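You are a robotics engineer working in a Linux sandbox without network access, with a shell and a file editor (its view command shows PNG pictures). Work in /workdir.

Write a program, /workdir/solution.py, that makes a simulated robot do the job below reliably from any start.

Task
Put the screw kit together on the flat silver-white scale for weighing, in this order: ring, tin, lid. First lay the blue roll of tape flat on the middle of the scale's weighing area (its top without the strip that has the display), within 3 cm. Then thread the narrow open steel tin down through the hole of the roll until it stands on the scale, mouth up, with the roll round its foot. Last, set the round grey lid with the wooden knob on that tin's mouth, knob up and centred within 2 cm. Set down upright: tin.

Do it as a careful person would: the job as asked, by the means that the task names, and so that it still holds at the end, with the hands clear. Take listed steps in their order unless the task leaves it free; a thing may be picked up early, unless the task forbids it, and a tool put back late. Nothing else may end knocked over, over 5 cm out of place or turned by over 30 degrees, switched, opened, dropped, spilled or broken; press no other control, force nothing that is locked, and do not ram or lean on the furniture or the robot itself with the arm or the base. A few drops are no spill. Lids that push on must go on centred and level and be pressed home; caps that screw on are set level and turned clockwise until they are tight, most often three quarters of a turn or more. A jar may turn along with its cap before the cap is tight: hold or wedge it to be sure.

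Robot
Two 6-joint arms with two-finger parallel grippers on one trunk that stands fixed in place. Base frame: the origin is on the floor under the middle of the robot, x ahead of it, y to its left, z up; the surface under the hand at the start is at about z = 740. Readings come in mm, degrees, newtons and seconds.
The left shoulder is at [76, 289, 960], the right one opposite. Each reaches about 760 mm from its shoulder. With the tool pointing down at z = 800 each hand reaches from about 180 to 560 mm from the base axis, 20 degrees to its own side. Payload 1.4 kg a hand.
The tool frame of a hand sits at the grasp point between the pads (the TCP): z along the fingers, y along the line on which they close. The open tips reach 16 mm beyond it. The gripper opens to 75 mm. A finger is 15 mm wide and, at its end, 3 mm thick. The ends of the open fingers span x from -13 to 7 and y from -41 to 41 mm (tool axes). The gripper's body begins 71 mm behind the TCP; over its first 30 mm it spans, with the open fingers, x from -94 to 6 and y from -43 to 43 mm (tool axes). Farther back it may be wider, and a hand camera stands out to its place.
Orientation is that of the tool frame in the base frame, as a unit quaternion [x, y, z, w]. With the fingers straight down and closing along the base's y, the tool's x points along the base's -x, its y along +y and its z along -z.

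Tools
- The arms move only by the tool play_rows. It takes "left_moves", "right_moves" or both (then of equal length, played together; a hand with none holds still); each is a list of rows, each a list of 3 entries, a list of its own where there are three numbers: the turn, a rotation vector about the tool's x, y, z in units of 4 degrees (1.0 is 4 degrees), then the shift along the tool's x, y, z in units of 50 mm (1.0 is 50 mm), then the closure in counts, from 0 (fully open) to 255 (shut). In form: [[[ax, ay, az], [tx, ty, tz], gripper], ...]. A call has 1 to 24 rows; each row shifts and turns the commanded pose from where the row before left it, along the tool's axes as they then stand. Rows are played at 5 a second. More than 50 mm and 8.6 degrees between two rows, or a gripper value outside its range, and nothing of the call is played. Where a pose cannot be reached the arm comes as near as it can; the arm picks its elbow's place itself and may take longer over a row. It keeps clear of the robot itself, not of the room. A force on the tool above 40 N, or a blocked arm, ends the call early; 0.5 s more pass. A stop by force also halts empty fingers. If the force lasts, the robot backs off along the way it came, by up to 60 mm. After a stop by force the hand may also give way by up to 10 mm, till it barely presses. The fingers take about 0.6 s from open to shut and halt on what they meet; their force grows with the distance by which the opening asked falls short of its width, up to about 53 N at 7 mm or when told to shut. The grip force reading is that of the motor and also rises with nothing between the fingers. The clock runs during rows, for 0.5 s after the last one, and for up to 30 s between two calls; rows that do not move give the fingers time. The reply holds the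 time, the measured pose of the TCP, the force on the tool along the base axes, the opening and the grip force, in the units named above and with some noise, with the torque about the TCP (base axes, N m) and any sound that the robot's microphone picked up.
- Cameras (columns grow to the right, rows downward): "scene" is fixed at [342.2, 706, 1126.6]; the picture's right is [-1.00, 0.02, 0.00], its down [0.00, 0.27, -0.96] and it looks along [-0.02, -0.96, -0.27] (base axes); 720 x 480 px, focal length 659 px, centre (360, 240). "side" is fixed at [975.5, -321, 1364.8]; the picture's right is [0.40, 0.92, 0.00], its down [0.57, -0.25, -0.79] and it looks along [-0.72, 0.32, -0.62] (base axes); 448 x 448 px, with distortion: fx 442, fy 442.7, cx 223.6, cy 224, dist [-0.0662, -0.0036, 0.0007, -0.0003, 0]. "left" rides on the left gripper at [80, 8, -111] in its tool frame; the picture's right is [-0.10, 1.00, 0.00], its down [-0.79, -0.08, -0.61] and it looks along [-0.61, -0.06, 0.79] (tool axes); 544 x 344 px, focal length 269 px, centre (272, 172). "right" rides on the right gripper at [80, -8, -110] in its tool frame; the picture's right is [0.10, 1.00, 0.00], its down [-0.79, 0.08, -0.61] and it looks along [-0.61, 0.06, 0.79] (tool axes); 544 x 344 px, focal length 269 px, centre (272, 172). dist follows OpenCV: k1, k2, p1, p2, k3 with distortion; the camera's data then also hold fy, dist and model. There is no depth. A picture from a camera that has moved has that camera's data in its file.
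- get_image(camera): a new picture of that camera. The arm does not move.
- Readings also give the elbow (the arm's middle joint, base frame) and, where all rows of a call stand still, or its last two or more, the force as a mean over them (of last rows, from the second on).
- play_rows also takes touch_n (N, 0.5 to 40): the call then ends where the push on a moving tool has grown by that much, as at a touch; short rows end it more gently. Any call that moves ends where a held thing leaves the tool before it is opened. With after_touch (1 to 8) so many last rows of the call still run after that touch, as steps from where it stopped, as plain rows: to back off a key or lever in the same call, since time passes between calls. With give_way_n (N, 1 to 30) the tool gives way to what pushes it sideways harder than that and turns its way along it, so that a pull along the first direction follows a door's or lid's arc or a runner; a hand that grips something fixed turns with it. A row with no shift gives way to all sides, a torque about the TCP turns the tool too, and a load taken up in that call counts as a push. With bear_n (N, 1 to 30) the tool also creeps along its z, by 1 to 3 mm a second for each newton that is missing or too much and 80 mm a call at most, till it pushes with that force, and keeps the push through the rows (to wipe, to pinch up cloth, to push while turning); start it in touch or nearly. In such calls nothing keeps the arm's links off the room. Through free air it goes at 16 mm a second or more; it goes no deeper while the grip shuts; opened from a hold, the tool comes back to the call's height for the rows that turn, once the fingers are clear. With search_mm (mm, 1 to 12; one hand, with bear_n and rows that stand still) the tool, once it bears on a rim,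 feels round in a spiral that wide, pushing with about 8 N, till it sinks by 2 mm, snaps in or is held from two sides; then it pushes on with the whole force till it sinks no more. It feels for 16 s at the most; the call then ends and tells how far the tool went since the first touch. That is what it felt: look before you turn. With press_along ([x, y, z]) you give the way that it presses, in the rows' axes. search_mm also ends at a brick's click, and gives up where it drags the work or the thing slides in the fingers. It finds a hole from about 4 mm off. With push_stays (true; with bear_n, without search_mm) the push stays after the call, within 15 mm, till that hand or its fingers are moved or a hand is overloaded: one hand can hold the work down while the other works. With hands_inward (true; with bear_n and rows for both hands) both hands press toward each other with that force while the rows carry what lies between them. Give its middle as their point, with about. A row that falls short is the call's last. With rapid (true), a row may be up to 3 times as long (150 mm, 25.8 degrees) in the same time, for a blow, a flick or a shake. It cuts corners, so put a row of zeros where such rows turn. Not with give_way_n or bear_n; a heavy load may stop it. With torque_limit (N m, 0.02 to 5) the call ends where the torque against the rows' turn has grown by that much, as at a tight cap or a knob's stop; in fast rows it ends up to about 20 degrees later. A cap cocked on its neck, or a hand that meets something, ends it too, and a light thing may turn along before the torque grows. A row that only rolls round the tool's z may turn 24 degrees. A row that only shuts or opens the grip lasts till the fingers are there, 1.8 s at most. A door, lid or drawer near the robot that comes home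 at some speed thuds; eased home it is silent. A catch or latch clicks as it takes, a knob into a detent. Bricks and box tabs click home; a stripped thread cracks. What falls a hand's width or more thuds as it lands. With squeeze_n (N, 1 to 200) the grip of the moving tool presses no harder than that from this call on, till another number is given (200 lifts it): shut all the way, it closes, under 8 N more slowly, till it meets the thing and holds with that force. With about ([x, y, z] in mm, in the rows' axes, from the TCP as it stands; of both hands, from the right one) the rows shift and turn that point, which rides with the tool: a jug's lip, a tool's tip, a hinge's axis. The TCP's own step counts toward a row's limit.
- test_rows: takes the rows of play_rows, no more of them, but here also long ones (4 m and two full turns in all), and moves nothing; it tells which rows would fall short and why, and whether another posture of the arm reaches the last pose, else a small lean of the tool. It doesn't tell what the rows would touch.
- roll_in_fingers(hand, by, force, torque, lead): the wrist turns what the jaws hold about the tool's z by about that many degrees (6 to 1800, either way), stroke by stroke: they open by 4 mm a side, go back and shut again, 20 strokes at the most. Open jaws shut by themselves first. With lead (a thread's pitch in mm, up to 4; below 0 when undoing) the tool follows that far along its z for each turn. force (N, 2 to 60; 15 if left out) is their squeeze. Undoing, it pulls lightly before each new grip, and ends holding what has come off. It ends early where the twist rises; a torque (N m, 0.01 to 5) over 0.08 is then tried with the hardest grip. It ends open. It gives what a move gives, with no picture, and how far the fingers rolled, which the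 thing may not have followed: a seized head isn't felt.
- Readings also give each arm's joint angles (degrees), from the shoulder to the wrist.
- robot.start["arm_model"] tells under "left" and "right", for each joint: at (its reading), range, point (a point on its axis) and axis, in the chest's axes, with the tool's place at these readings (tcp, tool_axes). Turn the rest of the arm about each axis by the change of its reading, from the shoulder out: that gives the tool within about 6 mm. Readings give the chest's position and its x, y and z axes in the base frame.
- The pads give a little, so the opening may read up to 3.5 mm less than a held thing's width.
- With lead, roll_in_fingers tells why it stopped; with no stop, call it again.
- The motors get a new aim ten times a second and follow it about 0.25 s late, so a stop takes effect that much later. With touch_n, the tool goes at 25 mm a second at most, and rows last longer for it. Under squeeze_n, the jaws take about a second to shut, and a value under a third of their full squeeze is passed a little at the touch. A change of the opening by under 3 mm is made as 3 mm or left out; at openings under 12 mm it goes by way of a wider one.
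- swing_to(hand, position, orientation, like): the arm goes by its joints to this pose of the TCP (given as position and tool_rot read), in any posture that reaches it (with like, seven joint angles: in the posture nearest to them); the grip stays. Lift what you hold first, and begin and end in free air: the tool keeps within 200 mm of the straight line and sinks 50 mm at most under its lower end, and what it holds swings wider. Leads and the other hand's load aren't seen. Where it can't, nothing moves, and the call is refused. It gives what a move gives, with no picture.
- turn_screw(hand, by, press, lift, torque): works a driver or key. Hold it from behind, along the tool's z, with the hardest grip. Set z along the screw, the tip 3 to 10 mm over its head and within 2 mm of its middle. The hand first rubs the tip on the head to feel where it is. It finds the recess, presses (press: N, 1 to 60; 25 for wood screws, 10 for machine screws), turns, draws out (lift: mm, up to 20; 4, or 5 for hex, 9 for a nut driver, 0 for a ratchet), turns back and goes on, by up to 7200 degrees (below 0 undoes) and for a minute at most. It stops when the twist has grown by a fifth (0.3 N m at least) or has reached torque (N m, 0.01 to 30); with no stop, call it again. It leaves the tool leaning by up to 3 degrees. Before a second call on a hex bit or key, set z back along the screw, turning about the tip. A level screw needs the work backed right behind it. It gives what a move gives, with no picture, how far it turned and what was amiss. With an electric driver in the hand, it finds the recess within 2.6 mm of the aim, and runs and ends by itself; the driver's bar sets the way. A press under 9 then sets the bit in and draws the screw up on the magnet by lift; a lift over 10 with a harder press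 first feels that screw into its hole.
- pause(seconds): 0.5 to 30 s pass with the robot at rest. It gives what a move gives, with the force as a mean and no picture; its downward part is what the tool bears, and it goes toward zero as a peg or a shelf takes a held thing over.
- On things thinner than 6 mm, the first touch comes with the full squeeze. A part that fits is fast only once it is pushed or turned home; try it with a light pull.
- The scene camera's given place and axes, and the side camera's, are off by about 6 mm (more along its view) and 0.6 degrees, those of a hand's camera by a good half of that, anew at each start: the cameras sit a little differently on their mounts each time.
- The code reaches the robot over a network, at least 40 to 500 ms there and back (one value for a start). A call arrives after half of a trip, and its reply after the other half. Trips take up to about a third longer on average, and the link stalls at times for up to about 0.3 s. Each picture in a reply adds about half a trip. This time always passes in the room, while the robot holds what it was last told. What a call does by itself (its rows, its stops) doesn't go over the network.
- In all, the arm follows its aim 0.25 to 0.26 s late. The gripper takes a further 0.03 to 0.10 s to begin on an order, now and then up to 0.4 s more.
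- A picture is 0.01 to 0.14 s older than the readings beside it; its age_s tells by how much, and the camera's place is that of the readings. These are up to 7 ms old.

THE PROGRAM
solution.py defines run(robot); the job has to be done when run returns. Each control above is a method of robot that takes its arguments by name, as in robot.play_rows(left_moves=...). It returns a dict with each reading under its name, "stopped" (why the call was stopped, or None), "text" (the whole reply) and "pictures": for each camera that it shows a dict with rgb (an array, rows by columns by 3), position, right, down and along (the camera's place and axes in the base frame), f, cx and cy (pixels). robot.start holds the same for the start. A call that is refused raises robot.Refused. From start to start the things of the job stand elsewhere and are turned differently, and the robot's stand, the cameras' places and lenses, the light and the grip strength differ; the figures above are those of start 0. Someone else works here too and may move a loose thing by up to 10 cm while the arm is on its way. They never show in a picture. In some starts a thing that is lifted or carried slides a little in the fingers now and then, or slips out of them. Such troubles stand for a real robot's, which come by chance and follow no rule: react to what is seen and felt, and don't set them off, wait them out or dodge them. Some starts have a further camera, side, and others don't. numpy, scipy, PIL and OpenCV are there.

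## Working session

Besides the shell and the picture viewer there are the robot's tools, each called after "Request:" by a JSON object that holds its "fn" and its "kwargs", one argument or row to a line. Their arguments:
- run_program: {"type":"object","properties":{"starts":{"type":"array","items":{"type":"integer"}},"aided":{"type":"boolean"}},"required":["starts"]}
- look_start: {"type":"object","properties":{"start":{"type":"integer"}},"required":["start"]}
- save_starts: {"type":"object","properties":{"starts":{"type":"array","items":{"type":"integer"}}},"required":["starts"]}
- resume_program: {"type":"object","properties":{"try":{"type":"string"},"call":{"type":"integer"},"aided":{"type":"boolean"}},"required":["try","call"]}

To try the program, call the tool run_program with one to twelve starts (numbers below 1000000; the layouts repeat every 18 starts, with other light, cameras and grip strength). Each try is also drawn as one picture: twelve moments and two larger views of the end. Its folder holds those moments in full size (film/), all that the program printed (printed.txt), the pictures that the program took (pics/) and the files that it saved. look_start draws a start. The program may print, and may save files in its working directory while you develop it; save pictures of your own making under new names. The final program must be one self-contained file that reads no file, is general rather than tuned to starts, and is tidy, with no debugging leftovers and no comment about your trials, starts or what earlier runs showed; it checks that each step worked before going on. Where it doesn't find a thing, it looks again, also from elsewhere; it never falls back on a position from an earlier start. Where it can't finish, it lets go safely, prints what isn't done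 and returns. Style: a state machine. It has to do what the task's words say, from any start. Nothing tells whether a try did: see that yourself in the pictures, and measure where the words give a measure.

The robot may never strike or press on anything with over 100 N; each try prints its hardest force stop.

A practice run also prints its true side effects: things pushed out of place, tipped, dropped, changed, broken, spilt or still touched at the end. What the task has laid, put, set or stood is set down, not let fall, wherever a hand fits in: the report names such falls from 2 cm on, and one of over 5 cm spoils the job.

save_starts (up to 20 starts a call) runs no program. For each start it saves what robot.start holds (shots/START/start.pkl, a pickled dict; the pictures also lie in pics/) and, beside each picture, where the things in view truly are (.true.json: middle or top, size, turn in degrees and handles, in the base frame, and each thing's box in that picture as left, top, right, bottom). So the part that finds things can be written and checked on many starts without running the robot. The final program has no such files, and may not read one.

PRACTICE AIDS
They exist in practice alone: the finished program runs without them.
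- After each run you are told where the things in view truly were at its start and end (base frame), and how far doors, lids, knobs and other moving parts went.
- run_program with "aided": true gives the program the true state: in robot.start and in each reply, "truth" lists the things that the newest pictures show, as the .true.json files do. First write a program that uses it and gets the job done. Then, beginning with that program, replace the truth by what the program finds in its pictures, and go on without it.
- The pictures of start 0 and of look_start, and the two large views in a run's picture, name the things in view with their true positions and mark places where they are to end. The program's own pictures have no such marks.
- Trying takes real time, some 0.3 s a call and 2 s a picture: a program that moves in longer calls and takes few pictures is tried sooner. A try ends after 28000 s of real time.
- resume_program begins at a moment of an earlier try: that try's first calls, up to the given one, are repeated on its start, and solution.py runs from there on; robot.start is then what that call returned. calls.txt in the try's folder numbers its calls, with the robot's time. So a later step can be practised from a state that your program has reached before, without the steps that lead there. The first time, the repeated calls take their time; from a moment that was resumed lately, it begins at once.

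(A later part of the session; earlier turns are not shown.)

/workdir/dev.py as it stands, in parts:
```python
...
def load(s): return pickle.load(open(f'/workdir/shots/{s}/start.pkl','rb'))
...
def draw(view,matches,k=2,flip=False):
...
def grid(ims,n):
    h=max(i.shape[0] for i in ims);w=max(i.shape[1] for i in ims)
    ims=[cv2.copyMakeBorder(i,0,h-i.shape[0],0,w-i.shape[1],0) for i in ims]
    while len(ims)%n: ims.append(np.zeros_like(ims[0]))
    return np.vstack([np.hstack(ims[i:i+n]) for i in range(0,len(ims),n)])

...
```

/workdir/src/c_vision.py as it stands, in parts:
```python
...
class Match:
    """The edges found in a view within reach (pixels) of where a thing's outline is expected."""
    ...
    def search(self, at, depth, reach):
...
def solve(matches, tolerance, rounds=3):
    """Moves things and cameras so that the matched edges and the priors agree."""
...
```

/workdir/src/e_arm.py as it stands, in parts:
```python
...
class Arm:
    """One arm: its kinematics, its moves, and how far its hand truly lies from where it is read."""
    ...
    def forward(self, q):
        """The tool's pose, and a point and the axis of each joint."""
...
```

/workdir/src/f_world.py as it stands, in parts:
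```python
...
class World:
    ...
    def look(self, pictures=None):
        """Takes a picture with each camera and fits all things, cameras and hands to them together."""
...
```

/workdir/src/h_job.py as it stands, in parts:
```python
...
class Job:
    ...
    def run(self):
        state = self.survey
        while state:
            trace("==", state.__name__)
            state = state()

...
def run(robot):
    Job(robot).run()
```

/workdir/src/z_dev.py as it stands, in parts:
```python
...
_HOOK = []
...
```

Request:
{"fn": "run_program", "kwargs": {
  "starts": [0],
  "aided": true
}}

```text
start 0: the program crashed; ended at 217 s after 284 calls; force stops 0; side effects: none; picture: runs/003_start0/film.png
truly, at the start (base frame, mm): masking tape middle [308.0, -64.0, 752.0], turned -75.0 degrees; bench scale pan top [598.0, -30.0, 758.0], turned -90.0 degrees; screw tin middle [343.0, 77.0, 785.0], turned 77.0 degrees; lid middle [330.0, -200.0, 762.0], turned -90.0 degrees; bench scale tare button middle [494.0, -85.0, 759.0], slid to -0.0 (shut 0.0, open 2.0); bench scale middle [580.0, -30.0, 749.0], turned -90.0 degrees; short beech rail middle [668.0, 189.0, 749.0], turned -2.0 degrees; short beech rail middle [659.0, 271.0, 749.0], turned 0.0 degrees
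truly, at the end (base frame, mm): masking tape middle [599.0, -30.0, 770.0], turned -100.0 degrees; screw tin middle [602.0, -31.0, 803.0], turned 50.0 degrees; lid middle [625.0, -37.0, 859.0], turned -61.0 degrees; short beech rail middle [659.0, 271.0, 749.0], turned 0.0 degrees; bench scale tare button middle [494.0, -85.0, 759.0], slid to -0.0 (shut 0.0, open 2.0); short beech rail middle [670.0, 353.0, 749.0], turned -1.0 degrees; short beech rail middle [668.0, 189.0, 749.0], turned -2.0 degrees; blue crate middle [715.0, -410.0, 825.0], turned 0.0 degrees; short beech rail middle [677.0, 435.0, 749.0], turned 1.0 degrees; bench scale middle [580.0, -30.0, 749.0], turned -90.0 degrees
truly, parts that move: bench scale tare button slides from 0 (shut) to 2 (open) mm: -0 at the start, -0 to -0 on the way, -0 at the end; lane A step key slides from 0 (shut) to 5 (open) mm: -0 at the start, -0 to -0 on the way, -0 at the end
2 sdr d[-0.2 -1.6 -0.5] T0
     hands left [598.1 -41.6 904.8] e[ 0.7 -4.1  0.1 -1.2  1.7 -0.4] q[ 34  44  90 -26  94  -4] w19.8 right [ 378.1 -347.6  984. ] e[-7.   8.4  2.4 -3.1 -0.7  2.5] q[-22   9  96  70  52 -77] w74.9
height -16 [-12.    6.3  -4.2] 3.7
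    roll of tape scene:0.82/0.76 side:0.99/0.67 left:0.00/0.00 right:0.87/0.75
    tin scene:0.58/0.40 side:0.82/0.14 left:0.00/0.17 right:0.17/0.39
    lid scene:0.00/0.62 side:0.71/0.74 left:0.00/0.82 right:0.72/0.56
    scale scene:0.86/0.87 side:0.90/0.85 left:0.00/0.00 right:0.78/0.89
look#277 t=207.3 | roll [598.4 -31.5 770.6] 0.3 sdr d[-0.6 -1.5  0.6] T0 | tin [601.2 -31.5 802.9] 0.2  d[ 0.2 -0.5 -1.1] T1 | lid* [613.5 -34.8 874.1] 4.0 dr d[-0.5 -1.8  1.1] T5 | scal [579.8 -31.6 748.5] 0.2 sdr d[-0.2 -1.6 -0.5] T0
     hands left [599.2 -38.5 903.5] e[ 0.7 -4.1  0.1 -1.2  1.7 -0.4] q[ 33  44  92 -29  93  -2] w19.8 right [ 378.3 -347.6  983.8] e[-6.8  8.4  2.2 -3.  -0.7  2.5] q[-22   9  96  70  52 -77] w74.9
height -20 [-13.5   4.5  -4.2] 4.0
== release
== decide
    roll of tape scene:0.82/0.76 side:0.89/0.67 left:0.88/0.57 right:0.87/0.75
    tin scene:0.67/0.45 side:0.61/0.14 left:0.70/0.34 right:0.61/0.45
    lid scene:0.00/0.83 side:0.00/0.93 left:0.00/0.65 right:0.00/0.73
    searched lid left:0.11
    scale scene:0.85/0.88 side:0.84/0.95 left:0.76/0.84 right:0.79/0.89
look#285 t=216.3 | roll [598.5 -31.4 770.6] 0.3 sdlr d[-0.5 -1.4  0.6] T0 | tin [601.  -31.2 803. ] 0.2 slr d[-1.  -0.2  0. ] T0 | lid [ 838.1 -356.5  762. ] 0.0 l d[ 213.1 -319.5  -97. ] T18 | scal [579.9 -31.3 748.5] 0.2 sdlr d[-0.1 -1.3 -0.5] T0
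     hands left [386.2 297.  973.7] e[ 0.1 -4.7 -0.  -1.2  1.9 -0.8] q[-10   1 107  57  58 -65] w51.7 right [ 378.5 -347.6  983.8] e[-6.6  8.4  2.2 -3.  -0.7  2.5] q[-22   9  96  70  52 -77] w74.9
plan lid right 61 0 6 36.36
== approach
Traceback (most recent call last):
  File "solution.py", line 1293, in run
    _run(_Recorder(robot))
    ~~~~^^^^^^^^^^^^^^^^^^
  File "solution.py", line 1227, in run
    Job(robot).run()
    ~~~~~~~~~~~~~~^^
  File "solution.py", line 1067, in run
    state = state()
  File "solution.py", line 1127, in approach
    arm, shape = grasp.arm, grasp.shape
                 ^^^^^^^^^
AttributeError: 'NoneType' object has no attribute 'arm'
```

View /workdir/runs/003_start0/film.png

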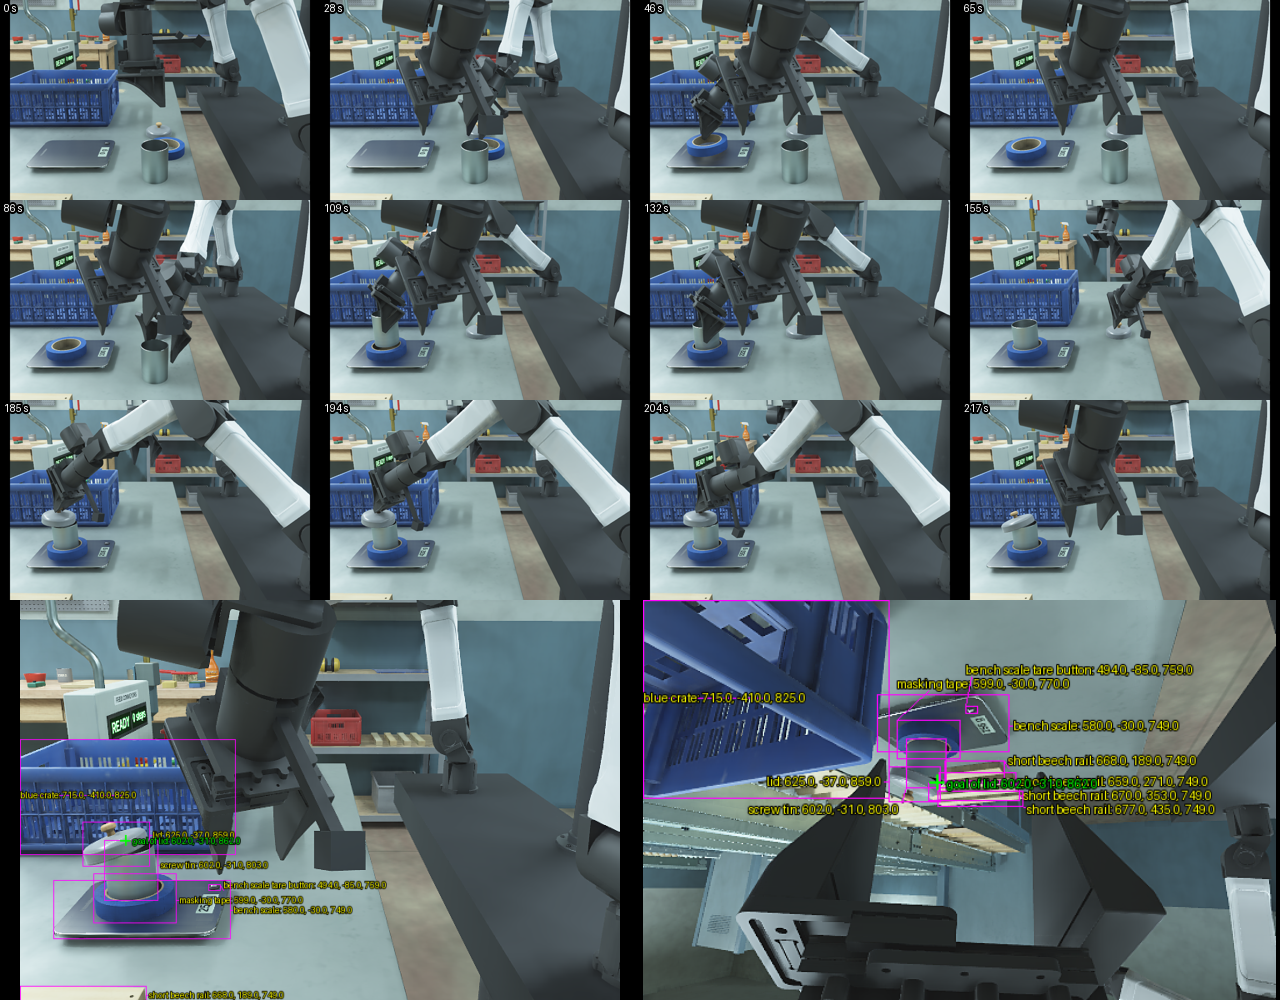

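```bash
cd /workdir && grep -v '^    [rtls]' runs/003_start0/printed.txt | grep -v 'hands' | sed 's/| scal.*//' | cut -c1-230
```

```text
== survey
mount left [ 0.6  4.1 -3.5] 0.95
mount right [ 5.3 -1.  -8.4] 0.82
look#1 t=0.0 | roll [308.6 -65.1 752.5] 0.0 srld d[ 0.6 -1.1  0.5] T0 | tin [344.3  75.4 785. ] 0.0 srld d[ 1.3 -1.6 -0. ] T0 | lid [ 329.9 -200.9  761.9] 0.0 srld d[-0.1 -0.9 -0.1] T0 
== decide
look#7 t=12.9 | roll [308.6 -65.1 752.5] 0.0 sdlr d[ 0.6 -1.1  0.5] T0 | tin [344.1  75.4 785. ] 0.1 sdlr d[ 1.1 -1.6  0. ] T0 | lid [ 330.3 -200.4  762. ] 0.0 dlr d[ 0.3 -0.4 -0. ] T0 
plan roll of tape right 43 -1 43 0.4
== approach
look#12 t=20.9 | roll [308.5 -64.9 752.6] 0.0 dlr d[ 0.5 -0.9  0.6] T0 | tin [343.9  75.7 785. ] 0.1 sdlr d[ 0.9 -1.3  0. ] T0 | lid [ 330.  -200.4  762. ] 0.0 dlr d[ 0.  -0.4  0. ] T0 
look#19 t=25.3 | roll [308.5 -65.  752.6] 0.0 dlr d[ 0.5 -1.   0.6] T0 | tin [343.7  75.6 784.9] 0.1 sdlr d[ 0.7 -1.4 -0.1] T0 | lid [ 330.  -200.8  762.1] 0.0 dlr d[-0.  -0.8  0.1] T0 
== reach
look#24 t=28.3 | roll [308.2 -65.1 752.7] 0.1 dlr d[ 0.2 -1.1  0.7] T0 | tin [343.7  75.5 784.9] 0.2 sdlr d[ 0.7 -1.5 -0.1] T0 | lid [ 330.5 -200.3  762.1] 0.1 dr d[ 0.5 -0.3  0.1] T0 
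miss [-0.2  0.6 -0.2] [0.1 0.1 0.1]
look#30 t=32.1 | roll [308.3 -65.  752.7] 0.1 dlr d[ 0.3 -1.   0.7] T0 | tin [343.7  75.4 784.9] 0.2 sdlr d[ 0.7 -1.6 -0.1] T0 | lid [ 329.8 -200.8  762.1] 0.1 d d[-0.2 -0.8  0.1] T0 
miss [-4.4 -0.7 -1.9] [ 0.4  0.5 -0.4]
== take
width 18.2
look#37 t=37.8 | roll* [309.9 -62.9 765.8] 1.1 dlr d[-0.1 -0.9  0.8] T1 | tin [343.7  75.3 784.8] 0.2 sdlr d[ 0.7 -1.7 -0.2] T0 | lid [ 329.9 -200.8  762.1] 0.0 d d[-0.1 -0.8  0.1] T0 
== carry
== align
look#42 t=43.0 | roll* [590.8 -30.6 789.5] 1.8 sdlr d[-0.2 -2.6  0.5] T2 | tin [343.6  74.8 784.8] 0.2 sl d[ 0.6 -2.2 -0.2] T0 | lid [ 330.2 -200.6  762.1] 0.0 dl d[ 0.2 -0.6  0.1] T0 
miss [ 7.7 -1.4 -4.5] 1.8
look#48 t=46.3 | roll* [598.1 -33.2 784. ] 0.5 sdlr d[ 0.1 -2.2 -0. ] T1 | tin [343.6  74.7 784.7] 0.3 sl d[ 0.6 -2.3 -0.3] T0 | lid [ 330.1 -200.5  762.1] 0.0 dl d[ 0.1 -0.5  0.1] T0 
miss [0.2 1.4 1.3] 0.5
== lower
look#53 t=48.8 | roll* [594.9 -33.4 771. ] 0.3 sdlr d[-0.1 -2.4 -0. ] T0 | tin [343.7  75.  784.7] 0.3 sdl d[ 0.7 -2.  -0.3] T0 | lid [ 330.1 -200.5  762.1] 0.0 dl d[ 0.1 -0.5  0.1] T0 
height 4 [ 3.3  1.3 -0.8] 0.3
look#58 t=50.8 | roll* [596.2 -32.9 771.4] 0.4 sdlr d[ 0.2 -1.9  0.4] T1 | tin [343.7  75.1 784.8] 0.3 sdl d[ 0.7 -1.9 -0.2] T0 | lid [ 330.2 -200.5  762.1] 0.0 dl d[ 0.2 -0.5  0.1] T0 
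height 0 [ 1.9  1.1 -1.1] 0.4
look#63 t=52.9 | roll* [601.2 -31.4 771.2] 0.8 sdlr d[ 0.2 -2.4  0.2] T1 | tin [343.7  75.2 784.8] 0.3 sdl d[ 0.7 -1.8 -0.2] T0 | lid [ 330.  -200.3  762.1] 0.0 dl d[ 0.  -0.3  0.1] T0 
height -3 [-3.2 -0.4 -1. ] 0.8
look#68 t=55.1 | roll* [601.  -31.1 770.9] 0.6 sdlr d[ 0.  -2.1 -0.1] T0 | tin [343.7  75.3 784.8] 0.3 sdl d[ 0.7 -1.7 -0.2] T0 | lid [ 330.  -200.3  762. ] 0.0 dl d[-0.  -0.3  0. ] T0 
height -3 [-3.  -0.7 -0.8] 0.6
== release
== decide
look#76 t=64.7 | roll [600.9 -30.9 770.5] 0.0 sdl d[-0.1 -1.9  0.5] T0 | tin [343.7  75.5 784.8] 0.3 sdl d[ 0.7 -1.5 -0.2] T0 | lid [ 330.  -200.3  762. ] 0.0 dl d[-0.  -0.3  0. ] T0 
plan tin right 43 0 53 0.0
== approach
look#81 t=71.0 | roll [600.9 -30.8 770.6] 0.1 sdl d[-0.1 -1.8  0.6] T0 | tin [343.7  75.5 785. ] 0.3 sdlr d[ 0.7 -1.5 -0. ] T0 | lid [ 329.9 -200.3  762. ] 0.0 dl d[-0.1 -0.3 -0. ] T0 
look#86 t=73.4 | roll [600.8 -30.8 770.5] 0.1 sdlr d[-0.2 -1.8  0.5] T0 | tin [343.6  75.8 785. ] 0.3 sdlr d[ 0.6 -1.2  0. ] T0 | lid [ 329.9 -200.2  762. ] 0.0 dl d[-0.1 -0.2 -0. ] T0 
== reach
look#93 t=78.5 | roll [600.8 -30.8 770.5] 0.2 sdlr d[-0.2 -1.8  0.5] T0 | tin [343.6  75.8 785. ] 0.3 sdlr d[ 0.6 -1.2  0. ] T0 | lid [ 330.  -200.2  762. ] 0.0 d d[ 0.  -0.2 -0. ] T0 
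miss [-2.2 -1.2 -0.1] [0.  0.2 0.1]
look#100 t=82.3 | roll [600.9 -30.9 770.5] 0.2 sdlr d[-0.1 -1.9  0.5] T0 | tin [343.8  75.6 785. ] 0.3 sdlr d[ 0.8 -1.4  0. ] T0 | lid [ 330.1 -200.2  762. ] 0.0 d d[ 0.1 -0.2 -0. ] T0 
miss [-1.2 -2.1 -1.1] [ 0.   0.1 -0.4]
look#107 t=86.3 | roll [600.8 -30.8 770.4] 0.3 sdlr d[-0.2 -1.8  0.4] T0 | tin [343.6  76.  785.1] 0.3 sdlr d[ 0.6 -1.   0.1] T0 | lid [ 330.  -200.2  762. ] 0.0 d d[ 0.  -0.2 -0. ] T0 
miss [1.5 0.4 0.8] [-0. -0.  0.]
look#112 t=89.6 | roll [600.8 -30.7 770.5] 0.3 sdl d[-0.2 -1.7  0.5] T0 | tin [343.8  76.  785.1] 0.3 sdlr d[ 0.8 -1.   0.1] T0 | lid [ 330.1 -200.1  762. ] 0.0 d d[ 0.1 -0.1  0. ] T0 
miss [-0.7  0.5 -0.5] [-0.4  0.4  0.3]
== take
width 67.3
look#119 t=94.5 | roll [600.9 -30.7 770.6] 0.3 sdl d[-0.1 -1.7  0.6] T0 | tin* [339.6  70.6 791. ] 1.9 sdlr d[ 0.6 -1.4  0. ] T2 | lid [ 330. -200.  762.] 0.0 d d[0. 0. 0.] T0 
== carry
== align
look#124 t=100.0 | roll [601.  -30.8 770.6] 0.3 sdlr d[-0.  -1.8  0.6] T0 | tin* [589.3 -27.4 841.7] 3.2 sd d[-0.7 -1.4 -0.3] T3 | lid [ 330.2 -200.   762. ] 0.0 dl d[ 0.2  0.  -0. ] T0 
miss [14.1 -2.8 -4.1] 3.2
look#131 t=104.7 | roll [601.  -30.5 770.7] 0.3 sdlr d[-0.  -1.5  0.7] T0 | tin* [602.9 -30.6 838.4] 0.1 sdlr d[-0.1 -1.6  0.4] T0 | lid [ 330.3 -199.9  762. ] 0.0 dl d[ 0.3  0.1 -0. ] T0 
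miss [-1.8  0.  -0.7] 0.1
look#138 t=108.8 | roll [600.8 -30.2 770.7] 0.3 sdlr d[-0.2 -1.2  0.7] T0 | tin* [598.2 -33.  833.4] 0.6 sdlr d[-0.8 -1.   0.4] T0 | lid [ 330.3 -199.7  762. ] 0.1 dl d[ 0.3  0.3 -0. ] T0 
miss [3.1 2.7 4.3] 0.6
look#145 t=113.3 | roll [601.  -30.6 770.7] 0.3 sdlr d[ 0.  -1.6  0.7] T0 | tin* [598.  -30.5 832.7] 0.7 sdr d[ 0.  -1.5 -0.3] T1 | lid [ 330.4 -199.8  762. ] 0.1 dl d[0.4 0.2 0. ] T0 
miss [3.5 0.1 5. ] 0.7
look#152 t=117.6 | roll [601.  -30.7 770.7] 0.3 sdlr d[ 0.  -1.7  0.7] T0 | tin* [601.4 -29.3 837.9] 0.2 sdlr d[-0.6 -2.3 -0.1] T0 | lid [ 330.4 -199.8  762. ] 0.1 dl d[ 0.4  0.2 -0. ] T0 
miss [-0.3 -1.5 -0.2] 0.2
look#159 t=121.7 | roll [601.1 -30.6 770.8] 0.3 sdlr d[ 0.1 -1.6  0.8] T0 | tin* [600.4 -30.9 837.1] 0.5 sdlr d[-0.6 -1.9  0.1] T1 | lid [ 330.5 -199.8  762. ] 0.1 dl d[0.5 0.2 0. ] T0 
miss [1.1 0.6 0.6] 0.5
== lower
look#167 t=127.4 | roll [598.8 -31.1 770.7] 0.3 sdlr d[-0.2 -1.1  0.7] T0 | tin* [595.6 -32.5 812.1] 1.4 sdlr d[-0.4 -1.5  0.1] T1 | lid [ 330.6 -199.8  762. ] 0.1 dl d[0.6 0.2 0. ] T0 
height 16 [ 4.3  1.5 -9.1] 1.4
look#172 t=129.8 | roll [598.2 -31.1 770.7] 0.3 sdlr d[-0.8 -1.1  0.7] T0 | tin* [596.  -32.7 803.7] 0.7 sdlr d[-0.  -0.7  0.7] T1 | lid [ 330.5 -199.6  762.1] 0.1 dl d[0.5 0.4 0.1] T0 
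height 4 [ 2.8  1.6 -0.7] 0.7
look#177 t=131.9 | roll [598.2 -31.2 770.7] 0.3 sdlr d[-0.8 -1.2  0.7] T0 | tin* [597.8 -31.7 803.6] 0.2 sdlr d[-0.2 -1.7  0.6] T1 | lid [ 330.5 -199.5  762.1] 0.1 dl d[0.5 0.5 0.1] T0 
height 0 [ 0.6  0.4 -0.6] 0.2
look#182 t=134.0 | roll [598.2 -31.1 770.7] 0.3 sdlr d[-0.8 -1.1  0.7] T0 | tin* [599.7 -30.3 803.7] 0.6 sdlr d[-0.3 -1.3 -0.3] T1 | lid [ 330.6 -199.5  762.1] 0.1 dl d[0.6 0.5 0.1] T0 
height -3 [-1.8 -1.2 -0.7] 0.6
look#187 t=136.1 | roll [598.2 -31.2 770.7] 0.3 sdlr d[-0.8 -1.2  0.7] T0 | tin* [600.1 -30.  803.7] 0.5 sdlr d[ 0.1 -1.  -0.3] T1 | lid [ 330.7 -199.5  762.1] 0.1 dl d[0.7 0.5 0.1] T0 
height -3 [-2.2 -1.3 -0.7] 0.5
== release
== decide
look#195 t=146.1 | roll [598.2 -31.3 770.6] 0.3 sdl d[-0.8 -1.3  0.6] T0 | tin [600.4 -30.3 802.9] 0.1 sdl d[-0.6 -1.3 -0.1] T0 | lid [ 330.7 -199.5  762.2] 0.1 dl d[0.7 0.5 0.2] T0 
plan lid left 49 0 -62 0.02
== approach
look#200 t=152.6 | roll [598.3 -31.4 770.6] 0.3 sd d[-0.7 -1.4  0.6] T0 | tin [600.4 -30.2 802.9] 0.1 sd d[-0.6 -1.2 -0.1] T0 | lid [ 330.5 -199.3  762. ] 0.1 sd d[ 0.5  0.7 -0. ] T0 
look#205 t=155.2 | roll [598.3 -31.4 770.7] 0.3 sd d[-0.7 -1.4  0.7] T0 | tin [600.4 -30.3 802.9] 0.1 sd d[-0.6 -1.3 -0.1] T0 | lid [ 330.3 -199.5  762. ] 0.1 sd d[ 0.3  0.5 -0. ] T0 
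== reach
look#210 t=158.3 | roll [598.3 -31.4 770.7] 0.3 sd d[-0.7 -1.4  0.7] T0 | tin [600.4 -30.2 802.9] 0.2 sd d[-0.6 -1.2 -0.1] T0 | lid [ 330.7 -199.5  761.9] 0.1 sd d[ 0.7  0.5 -0.1] T0 
miss [ 0.4  0.5 -0.3] [ 0.1  0.1 -0. ]
look#216 t=162.6 | roll [598.3 -31.4 770.7] 0.3 sd d[-0.7 -1.4  0.7] T0 | tin [600.4 -30.3 802.9] 0.2 sd d[-0.6 -1.3 -0.1] T0 | lid [ 330.7 -200.6  761.9] 0.1 sd d[ 0.7  0.4 -0.1] T0 
miss [-8.4 -0.8 -9.4] [ 0.1  2.1 -0.1]
== take
width 20.0
look#223 t=168.2 | roll [598.4 -31.5 770.6] 0.3 sd d[-0.6 -1.5  0.6] T0 | tin [600.4 -30.3 802.9] 0.2 sd d[-0.6 -1.3 -0.1] T0 | lid* [ 329.  -190.5  771.4] 3.0 dr d[-11.   -0.5   4.4] T1 
== carry
== align
look#228 t=174.8 | roll [598.3 -31.5 770.6] 0.3 sdr d[-0.7 -1.5  0.6] T0 | tin [600.3 -29.8 803. ] 0.2 sr d[-0.7 -0.8 -0. ] T0 | lid* [597.8 -29.2 888.8] 0.5  d[-14.2   0.8   0.8] T2 
miss [ 2.6 -0.5 -6.9] 0.5
look#235 t=179.8 | roll [598.3 -31.5 770.6] 0.3 sdr d[-0.7 -1.5  0.6] T0 | tin [600.1 -29.5 803. ] 0.2 sdr d[-0.9 -0.5  0. ] T0 | lid* [601.3 -28.1 881.8] 4.3 sr d[-13.7   2.9   1.8] T3 
miss [ 0.4 -1.3  0.2] 4.3
look#242 t=185.0 | roll [598.2 -31.4 770.6] 0.3 sdr d[-0.8 -1.4  0.6] T0 | tin [599.9 -29.2 803. ] 0.2 sdr d[-1.1 -0.2 -0. ] T0 | lid* [598.9 -28.6 881.1] 1.5 r d[-14.1  -0.6   3.1] T6 
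miss [ 1.4 -0.8  0.9] 1.5
== lower
look#247 t=187.9 | roll [598.2 -31.4 770.6] 0.3 sdr d[-0.8 -1.4  0.6] T0 | tin [599.9 -29.2 803. ] 0.2  d[-1.1 -0.2 -0. ] T0 | lid* [601.2 -29.1 878.8] 2.5 r d[-11.8  -0.1   3.8] T7 
height 4 [-0.8 -0.7 -8.8] 2.5
look#252 t=190.8 | roll [598.2 -31.4 770.6] 0.3 sdr d[-0.8 -1.4  0.6] T0 | tin [600.5 -30.7 802.9] 0.2 dr d[-1.5 -0.7 -0.1] T0 | lid* [602.  -28.8 879.8] 0.9 r d[-12.    1.2   3.8] T9 
height 0 [-1.7 -2.  -9.9] 0.9
look#257 t=193.9 | roll [598.2 -31.3 770.6] 0.3 sdr d[-0.8 -1.3  0.6] T0 | tin [600.6 -32.3 802.9] 0.2 r d[-1.4 -1.3 -0.1] T0 | lid* [603.1 -29.9 879.8] 0.6 r d[-12.9   1.1   3.8] T8 
height -4 [-2.7 -2.4 -9.8] 0.6
look#262 t=197.1 | roll [598.2 -31.3 770.6] 0.3 sdr d[-0.8 -1.3  0.6] T0 | tin [600.6 -32.3 802.9] 0.2  d[-1.4 -1.3 -0.1] T0 | lid* [609.9 -35.9 873.7] 5.4 sr d[-8.1 -2.9  2.7] T2 
height -8 [-9.2  5.8 -3.9] 5.4
look#267 t=199.9 | roll [598.3 -31.3 770.6] 0.3 sdr d[-0.7 -1.3  0.6] T0 | tin [601.2 -31.5 802.9] 0.2 s d[-0.8 -0.5 -0.1] T1 | lid* [612.9 -40.4 876.2] 1.2 r d[-4.1 -5.4  3.2] T4 
height -12 [-12.2   9.1  -6.3] 1.2
look#272 t=203.4 | roll [598.4 -31.5 770.6] 0.3 sdr d[-0.6 -1.5  0.6] T0 | tin [601.2 -31.5 802.9] 0.2  d[ 1.2 -0.5 -2.1] T3 | lid* [611.8 -37.5 874.1] 3.7 dr d[-0.2 -1.5  0.1] T5 
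height -16 [-12.    6.3  -4.2] 3.7
look#277 t=207.3 | roll [598.4 -31.5 770.6] 0.3 sdr d[-0.6 -1.5  0.6] T0 | tin [601.2 -31.5 802.9] 0.2  d[ 0.2 -0.5 -1.1] T1 | lid* [613.5 -34.8 874.1] 4.0 dr d[-0.5 -1.8  1.1] T5 
height -20 [-13.5   4.5  -4.2] 4.0
== release
== decide
look#285 t=216.3 | roll [598.5 -31.4 770.6] 0.3 sdlr d[-0.5 -1.4  0.6] T0 | tin [601.  -31.2 803. ] 0.2 slr d[-1.  -0.2  0. ] T0 | lid [ 838.1 -356.5  762. ] 0.0 l d[ 213.1 -319.5  -97. ] T18 
plan lid right 61 0 6 36.36
== approach
Traceback (most recent call last):
  File "solution.py", line 1293, in run
    _run(_Recorder(robot))
    ~~~~^^^^^^^^^^^^^^^^^^
  File "solution.py", line 1227, in run
    Job(robot).run()
    ~~~~~~~~~~~~~~^^
  File "solution.py", line 1067, in run
  File "solution.py", line 1127, in approach
    arm, shape = grasp.arm, grasp.shape
                 ^^^^^^^^^
AttributeError: 'NoneType' object has no attribute 'arm'
```

```bash
cd /workdir && cp -r src runs/003_start0/src && ls -la runs/003_start0 | head -20 && cat > replay.py <<'EOF'
"""python3 replay.py RUN look[:cams] ...  : exact replay with the run's own solution, drawing overlays of the named looks"""
import sys,pickle,io,contextlib,os
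exec(open('/workdir/dev.py').read())
run_dir=sys.argv[1]
want={int(a.split(':')[0]):(a.split(':')[1].split(',') if ':' in a else None) for a in sys.argv[2:]}
LOG=pickle.load(open(run_dir+'/log.pkl','rb'))
class Stop(Exception):pass
class Fake:
    replay=True
    class Refused(Exception):pass
    def __init__(s): s.start=LOG[0][2]; s.i=1
    def __getattr__(s,name):
        def call(**kw):
            if s.i>=len(LOG) or LOG[s.i][0]!=name: raise Stop(f'{s.i} {name}')
            s.i+=1; return LOG[s.i-1][2]
        return call
ims=[]
def hook(world,views,matches):
    n=len(_LOG)
    if n in want:
        for v in views:
            if want[n] is None or v.name in want[n]:
                ms=[m for m in matches if m.view is v]
                for sh,t in world.things.items():
                    if not any(m.thing.shape is sh for m in ms):
                        m=Match(v,t,2,[o for o in world.things.values() if o is not t]); m.weight=m.weight*0; ms.append(m)
                ims.append(draw(v,ms,1.25 if v.name!='scene' else 1,v.name in('left','right')))
    if n>=max(want): raise Stop('done')
_HOOK.append(hook)
buf=io.StringIO()
with contextlib.redirect_stdout(buf):
    try: run(Fake())
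    except Stop as e: print('stop',e)
open('v/replay.txt','w').write(buf.getvalue())
cv2.imwrite('v/r.png',grid(ims,2))
EOF
time python3 replay.py runs/003_start0 200:left 205:left 210:left 216:left 223:left 235:left; grep -A0 '^    lid' v/replay.txt | tail -8
```

```text
total 1588
drwxr-xr-x 5 agent agent    4096 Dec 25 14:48 .
drwxr-xr-x 4 agent agent    4096 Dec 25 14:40 ..
-rw-r--r-- 1 agent agent    6021 Jan  1  1970 calls.txt
drwxr-xr-x 2 agent agent    4096 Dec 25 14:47 film
-rw-r--r-- 1 agent agent 1475864 Jan  1  1970 film.png
drwxr-xr-x 2 agent agent   20480 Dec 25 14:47 pics
-rw-r--r-- 1 agent agent   37930 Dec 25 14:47 printed.txt
-rw-r--r-- 1 agent agent   58278 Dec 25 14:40 solution.py
drwxr-xr-x 2 agent agent    4096 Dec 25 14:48 srcTraceback (most recent call last):
  File "/workdir/replay.py", line 6, in <module>
    LOG=pickle.load(open(run_dir+'/log.pkl','rb'))
                    ~~~~^^^^^^^^^^^^^^^^^^^^^^^^^
FileNotFoundError: [Errno 2] No such file or directory: 'runs/003_start0/log.pkl'

real	0m0.440s
user	0m0.475s
sys	0m0.077s
grep: v/replay.txt: No such file or directory
```

View /workdir/v/r.png

```text
The path /workdir/v/r.png does not exist. Please provide a valid path.
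```

```bash
cd /workdir && ls runs/002_start9 | head; ls runs/003_start0/pics | head -8; ls runs/003_start0/pics | wc -l; head -12 runs/003_start0/calls.txt; cat runs/003_start0/pics/$(ls runs/003_start0/pics | grep json | sed -n 12p) | head -c 900; du -sh runs/*; df -h . | tail -1
```

```text
calls.txt
film
film.png
log.pkl
pics
printed.txt
solution.py
000_left.json
000_left.png
000_right.json
000_right.png
000_scene.json
000_scene.png
000_side.json
000_side.png
392
1 9.4 s play_rows
2 12.9 s play_rows
3 13.0 s get_image
4 13.3 s get_image
5 13.5 s get_image
6 13.8 s get_image
7 20.9 s play_rows
8 21.1 s get_image
9 21.3 s get_image
10 21.6 s get_image
11 21.8 s get_image
12 23.5 s play_rows
{"position": [221.4, -215.1, 853.6], "right": [-0.6895, 0.7237, -0.0297], "down": [0.0848, 0.1214, 0.9889], "along": [0.7193, 0.6794, -0.1451], "f": 269.0, "cx": 272.0, "cy": 172.0, "age_s": 0.045}25M	runs/002_start9
71M	runs/003_start0
/dev/vda        252G  1.5G   80G   2% /
```

```bash
cd /workdir && ls runs/003_start0/pics | grep png | sed -n '130,140p' && python3 - <<'EOF'
import cv2,numpy as np,glob
ims=[]
for n in (198,203,208,214,221,233):
    f=glob.glob(f'runs/003_start0/pics/{n:03d}_left.png')
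    if not f: print('no',n);continue
    ims.append(cv2.imread(f[0])[::-1,::-1])
cv2.imwrite('v/r.png',np.vstack([np.hstack(ims[i:i+2]) for i in range(0,len(ims),2)]))
EOF
grep -A5 -B5 'look#200\|look#205\|look#210' runs/003_start0/printed.txt | grep '^    lid\|hands' | cut -c1-200
```

```text
200_side.png
201_left.png
202_right.png
204_scene.png
205_side.png
206_left.png
207_right.png
209_scene.png
210_side.png
211_left.png
212_right.png
no 198
no 203
no 208
no 214
no 221
no 233
    lid scene:0.80/0.82 side:0.82/0.92 left:0.00/0.67 right:0.00/0.72
     hands left [ 309.1 -164.1  829.6] e[ 0.7 -4.1  0.1 -1.2  1.7 -0.4] q[ 62  35 106 -10  92  -1] w52.0 right [ 386.9 -360.5  974. ] e[ 1.8 -4.5 -7.6 -4.9 -0.9  1.9] q[-22   9  96  70  52 -77] w74.9
    lid scene:0.75/0.63 side:0.80/0.92 left:0.00/0.85 right:0.00/0.76
     hands left [ 310.8 -163.3  809.9] e[ 0.7 -4.1  0.1 -1.2  1.7 -0.4] q[ 62  38 107 -14  92  -1] w52.0 right [ 386.9 -360.5  974. ] e[ 1.8 -4.5 -7.6 -4.9 -0.9  1.9] q[-22   9  96  70  52 -77] w74.9
    lid scene:0.79/0.82 side:0.79/0.76 left:0.00/0.66 right:0.00/0.75
     hands left [ 327.6 -195.   808. ] e[ 0.7 -4.1  0.1 -1.2  1.7 -0.4] q[62 44 96 -9 92 -1] w52.0 right [ 386.9 -360.5  974. ] e[ 1.8 -4.5 -7.6 -4.9 -0.9  1.9] q[-22   9  96  70  52 -77] w74.9
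    lid scene:0.80/0.77 side:0.77/0.62 left:0.00/0.75 right:0.00/0.65Traceback (most recent call last):
  File "<stdin>", line 7, in <module>
    return _nx.concatenate(arrs, 0, dtype=dtype, casting=casting)
           ~~~~~~~~~~~~~~~^^^^^^^^^^^^^^^^^^^^^^^^^^^^^^^^^^^^^^^
ValueError: need at least one array to concatenate
```

View /workdir/v/r.png

```text
The path /workdir/v/r.png does not exist. Please provide a valid path.
```

```bash
cd /workdir && python3 - <<'EOF'
import cv2,numpy as np,glob
ims=[]
for n in ('201_left','206_left','211_left','217_left','224_left','236_left','202_right','287_right'):
    f=glob.glob(f'runs/003_start0/pics/{n}.png')
    if not f: print('no',n);continue
    ims.append(cv2.imread(f[0])[::-1,::-1])
while len(ims)%2: ims.append(ims[0]*0)
cv2.imwrite('v/r.png',np.vstack([np.hstack(ims[i:i+2]) for i in range(0,len(ims),2)]))
EOF
```

```text
no 217_left
no 224_left
no 236_left
no 287_right
```

View /workdir/v/r.png

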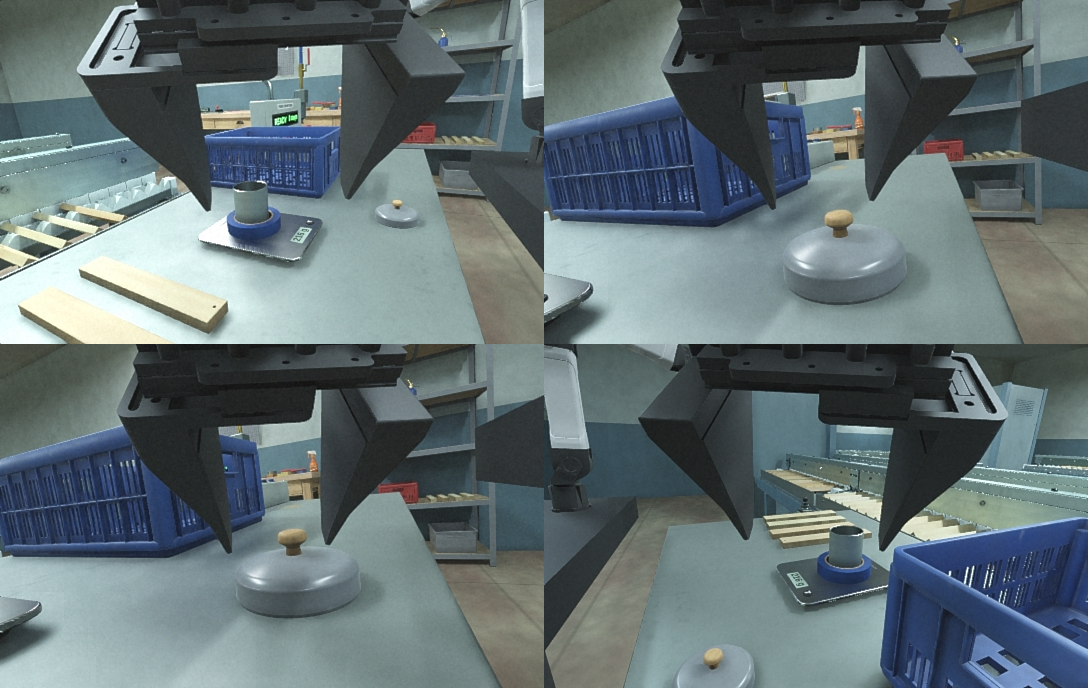

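```bash
cd /workdir && cat > t9.py <<'EOF'
import re,sys
exec(open('/workdir/dev.py').read())
class R: start=load(int(sys.argv[2]))
arms={s:Arm(R,s) for s in('left','right')}
lines=open(sys.argv[1]+'/printed.txt').read().split('\n')
num=lambda s:np.array([float(x) for x in s.split()])
for side in arms:
    last=None
    for i,l in enumerate(lines):
        if l.startswith('     hands'):
            m=re.search(side+r' \[(.*?)\] e\[(.*?)\] q\[(.*?)\]',l)
            p,e,q=map(num,m.groups())
            if last is not None and np.abs(q-last).max()<3: continue
            last=q
            a=arms[side];tool,pts,ax=a.forward(np.radians(q))
            J=np.hstack([np.cross(ax,tool.p-pts),ax]).T
            ee=e*[1,1,1,1/57.3,1/57.3,1/57.3]
            print(side,lines[i-1][:9],q.astype(int),'e',e,'dq',np.degrees(np.linalg.solve(J,ee)),'tool',np.r_[tool.R.T@e[:3],tool.R.T@e[3:]])
EOF
python3 t9.py runs/003_start0 0
```

```text
left look#1 t= [35 23 81 76 90 35] e [ 2.5  5.6 -1.5  0.6  2.5 -0.7] dq [-1.3  2.2 -2.3  2.5 -0.9 -2. ] tool [-2.5  5.6  1.5 -0.6  2.5  0.7]
left look#7 t= [ -9   0 108  55  57 -64] e [ 2.2 -4.  -2.1 -1.3  1.8 -1. ] dq [ 0.2  2.4 -2.1  2.  -1.2 -0.6] tool [-2.4 -0.2  4.4  2.4 -0.2 -0.5]
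left look#200  [ 62  35 106 -10  92  -1] e [ 0.7 -4.1  0.1 -1.2  1.7 -0.4] dq [-0.6  0.6 -0.9  0.1 -2.1  0.9] tool [-2.7 -1.4  2.9  1.7 -0.2 -1.3]
left look#205  [ 62  38 107 -14  92  -1] e [ 0.7 -4.1  0.1 -1.2  1.7 -0.4] dq [-0.6  0.5 -0.9  0.1 -2.1  0.9] tool [-2.7 -1.4  2.9  1.7 -0.2 -1.3]
left look#210  [62 44 96 -9 92 -1] e [ 0.7 -4.1  0.1 -1.2  1.7 -0.4] dq [-0.6  0.6 -1.   0.2 -2.1  0.9] tool [-2.7 -1.4  2.9  1.7 -0.2 -1.3]
left look#216  [ 62  47  96 -14  92  -1] e [ 0.7 -4.1  0.1 -1.2  1.7 -0.4] dq [-0.5  0.6 -1.   0.2 -2.   1. ] tool [-2.6 -1.4  3.   1.6 -0.2 -1.4]
left look#223  [ 62  46  95 -11  92  -1] e [ 0.7 -4.1  0.1 -1.2  1.7 -0.4] dq [-0.5  0.6 -1.   0.2 -2.1  1. ] tool [-2.6 -1.4  2.9  1.6 -0.2 -1.3]
left look#228  [32 49 62 15 92 -1] e [ 0.7 -4.1  0.1 -1.2  1.7 -0.4] dq [-0.2  1.4 -3.2  2.6 -1.6  1.2] tool [-1.8 -3.1  2.1  1.5  0.8 -1.3]
left look#242  [33 47 71  5 94 -3] e [ 0.7 -4.1  0.1 -1.2  1.7 -0.4] dq [-0.2  1.1 -2.6  2.4 -1.6  1.3] tool [-1.8 -3.1  2.1  1.4  0.8 -1.3]
left look#247  [33 46 75  0 94 -3] e [ 0.7 -4.1  0.1 -1.2  1.7 -0.4] dq [-0.2  0.9 -2.4  2.4 -1.5  1.3] tool [-1.7 -3.1  2.1  1.4  0.8 -1.4]
left look#252  [32 44 81 -8 93 -2] e [ 0.7 -4.1  0.1 -1.2  1.7 -0.4] dq [-0.2  0.8 -2.2  2.3 -1.4  1.4] tool [-1.5 -3.2  2.3  1.3  0.8 -1.5]
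left look#257  [ 32  44  82 -11  92  -2] e [ 0.7 -4.1  0.1 -1.2  1.7 -0.4] dq [-0.2  0.7 -2.1  2.2 -1.3  1.5] tool [-1.4 -3.1  2.4  1.2  0.8 -1.5]
left look#262  [ 32  46  84 -16  92  -1] e [ 0.7 -4.1  0.1 -1.2  1.7 -0.4] dq [-0.2  0.6 -2.   2.2 -1.3  1.5] tool [-1.3 -3.2  2.4  1.2  0.8 -1.6]
left look#267  [ 34  45  84 -18  96  -4] e [ 0.7 -4.1  0.1 -1.2  1.7 -0.4] dq [-0.2  0.6 -2.   2.3 -1.2  1.6] tool [-1.3 -3.2  2.3  1.1  0.8 -1.6]
left look#272  [ 34  44  90 -26  94  -4] e [ 0.7 -4.1  0.1 -1.2  1.7 -0.4] dq [-0.1  0.4 -1.7  2.1 -1.1  1.7] tool [-1.2 -3.1  2.5  1.   0.8 -1.7]
left look#277  [ 33  44  92 -29  93  -2] e [ 0.7 -4.1  0.1 -1.2  1.7 -0.4] dq [-0.1  0.4 -1.7  2.1 -1.1  1.7] tool [-1.  -3.2  2.5  1.   0.8 -1.7]
left look#285  [-10   1 107  57  58 -65] e [ 0.1 -4.7 -0.  -1.2  1.9 -0.8] dq [ 0.4  1.9 -2.1  2.4 -0.9 -0.2] tool [-3.4 -2.3  2.3  2.3 -0.1 -0.6]
right look#1 t= [19 17 88 74 90 19] e [ 0.1 -4.8 -1.9 -2.2  0.5  4.3] dq [ 0.6  1.  -0.9  1.   1.9 -3.7] tool [-0.1 -4.8  1.9  2.1  0.5 -4.3]
right look#7 t= [-21   6 100  64  54 -73] e [ 0.2  4.2 -4.9 -2.4 -0.3  3.5] dq [ 1.6  0.   0.6 -0.2  1.8 -2.7] tool [ 0.1  2.2  6.1 -0.8  1.8 -3.8]
right look#12 t [ 31  -1 154 -16  82  -5] e [ 5.7 -5.2 -6.7 -4.3 -1.4  2.2] dq [ 0.3  2.2 -1.3  0.8  1.9 -4.5] tool [ 3.7 -7.9  5.3  1.6  1.8 -4.4]
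right look#19 t [ 32   5 155 -24  81  -4] e [ 6.  -4.8 -6.9 -4.3 -1.6  2.1] dq [ 0.3  2.1 -1.5  1.   2.  -4.4] tool [ 3.5 -8.   5.5  1.7  1.8 -4.4]
right look#24 t [ 33  15 151 -30  81  -3] e [ 5.8 -5.4 -6.8 -4.5 -1.5  1.9] dq [ 0.3  1.5 -1.7  2.   2.2 -4.4] tool [ 3.8 -8.4  4.9  1.9  2.  -4.3]
right look#30 t [ 33  22 151 -38  81  -3] e [ 5.7 -3.9 -6.5 -4.7 -1.5  2.1] dq [ 0.6  1.2 -2.1  2.9  2.3 -4.5] tool [ 3.1 -7.2  5.4  1.8  2.1 -4.6]
right look#37 t [ 33  17 151 -32  81  -3] e [ 5.2 -3.9 -7.  -4.7 -1.4  2.2] dq [ 0.7  1.5 -2.   2.5  2.3 -4.4] tool [ 3.6 -6.9  5.6  1.7  2.2 -4.6]
right look#42 t [21 53 75  8 85  1] e [ 0.9 -1.6 -7.9 -4.7 -0.6  2.5] dq [ 0.7  1.6 -2.1  2.   2.1 -4.5] tool [ 5.3 -2.4  5.7  1.6  1.5 -4.9]
right look#48 t [21 54 75  5 85  1] e [ 0.4 -3.  -9.3 -4.8 -0.2  1.5] dq [ 0.7  1.6 -2.1  2.4  2.6 -3.8] tool [ 7.1 -3.6  5.7  2.1  1.9 -4.2]
right look#76 t [-22  10  96  70  51 -78] e [ 0.7 -5.  -7.4 -5.1 -0.3  1.2] dq [ 1.5 -1.   1.6 -2.8  4.6 -0.1] tool [ 7.6 -3.7  3.1  1.7  4.3 -2.6]
right look#81 t [ 52  16 134 -16  88   3] e [ 7.3 -5.1 -9.4 -3.9 -2.9  1.6] dq [ 0.1  1.9 -0.9  0.5  2.2 -4.4] tool [ 5.9 -9.5  6.6  2.2  1.3 -4.4]
right look#86 t [ 53  19 133 -16  88   4] e [ 8.7 -6.6 -8.3 -3.9 -2.8  2. ] dq [-0.3  1.7 -1.1  1.1  1.7 -4.9] tool [  5.  -11.5   5.6   2.    1.5  -4.6]
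right look#93 t [ 53  27 125 -17  88   5] e [ 8.7 -5.9 -9.3 -4.  -2.9  2. ] dq [-0.2  1.8 -1.4  1.2  1.8 -4.9] tool [  5.2 -11.2   6.6   2.1   1.4  -4.7]
right look#112  [ 53  31 118 -14  88   5] e [ 8.9 -6.2 -9.1 -3.8 -2.7  2. ] dq [-0.3  1.7 -1.4  1.3  1.5 -4.8] tool [  5.2 -11.6   6.3   1.9   1.4  -4.5]
right look#119  [ 53  29 117 -10  88   5] e [ 8.  -6.8 -9.7 -3.7 -2.4  2.1] dq [-0.4  1.7 -1.2  1.2  1.2 -4.7] tool [  6.2 -11.3   6.2   1.7   1.5  -4.3]
right look#124  [26 51 66 21 88  5] e [-0.6 -1.9 -8.7 -4.9 -0.9  2.2] dq [ 0.9  1.4 -1.4  1.5  2.7 -4.2] tool [ 6.7 -2.2  5.5  2.2  1.3 -4.8]
right look#131  [26 51 68 16 88  4] e [-0.3 -2.2 -9.3 -5.1 -0.6  2.6] dq [ 0.7  1.7 -2.   2.2  2.1 -4.7] tool [ 7.3 -2.6  5.6  1.7  1.8 -5.2]
right look#167  [26 52 71 13 88  4] e [ 0.2 -2.2 -8.8 -5.  -0.7  1.6] dq [ 0.9  1.6 -2.   2.1  3.  -3.8] tool [ 6.5 -2.7  5.7  2.5  1.5 -4.4]
right look#172  [26 53 73 10 88  4] e [ 1.2 -4.1 -8.3 -4.9 -0.7  1.6] dq [ 0.6  1.5 -2.   2.1  2.7 -4. ] tool [ 6.  -4.8  5.3  2.4  1.5 -4.4]
right look#195  [-22   9  96  70  52 -77] e [ 1.8 -4.5 -7.6 -4.9 -0.9  1.9] dq [ 1.4 -0.9  1.8 -2.8  4.1 -1.1] tool [ 6.8 -4.3  4.   1.6  3.8 -3.4]
```

```bash
cd /workdir && python3 - <<'EOF'
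import cv2,numpy as np,glob
fs=sorted(glob.glob('runs/003_start0/pics/*_left.png'))
print([f[-12:-9] for f in fs])
sel=[fs[i] for i in (5,6,7,8,19,21,22,26,38,39,41,43)]
print(sel)
ims=[cv2.resize(cv2.imread(f.replace('left','right') if False else f)[::-1,::-1],None,fx=.75,fy=.75,interpolation=cv2.INTER_AREA) for f in fs[36:42]]
fr=sorted(glob.glob('runs/003_start0/pics/*_right.png'))
ims+=[cv2.resize(cv2.imread(fr[i])[::-1,::-1],None,fx=.75,fy=.75,interpolation=cv2.INTER_AREA) for i in (4,5,8,17,19,23)]
cv2.imwrite('v/r.png',np.vstack([np.hstack(ims[i:i+3]) for i in range(0,len(ims),3)]))
EOF
```

```text
['000', '006', '012', '019', '024', '030', '038', '044', '050', '055', '060', '065', '070', '079', '085', '090', '097', '104', '111', '116', '123', '129', '136', '143', '150', '157', '164', '172', '177', '182', '187', '192', '201', '206', '211', '216', '222', '229', '234', '241', '248', '253', '258', '263', '268', '273', '278', '283', '291']
['runs/003_start0/pics/030_left.png', 'runs/003_start0/pics/038_left.png', 'runs/003_start0/pics/044_left.png', 'runs/003_start0/pics/050_left.png', 'runs/003_start0/pics/116_left.png', 'runs/003_start0/pics/129_left.png', 'runs/003_start0/pics/136_left.png', 'runs/003_start0/pics/164_left.png', 'runs/003_start0/pics/234_left.png', 'runs/003_start0/pics/241_left.png', 'runs/003_start0/pics/253_left.png', 'runs/003_start0/pics/263_left.png']
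```

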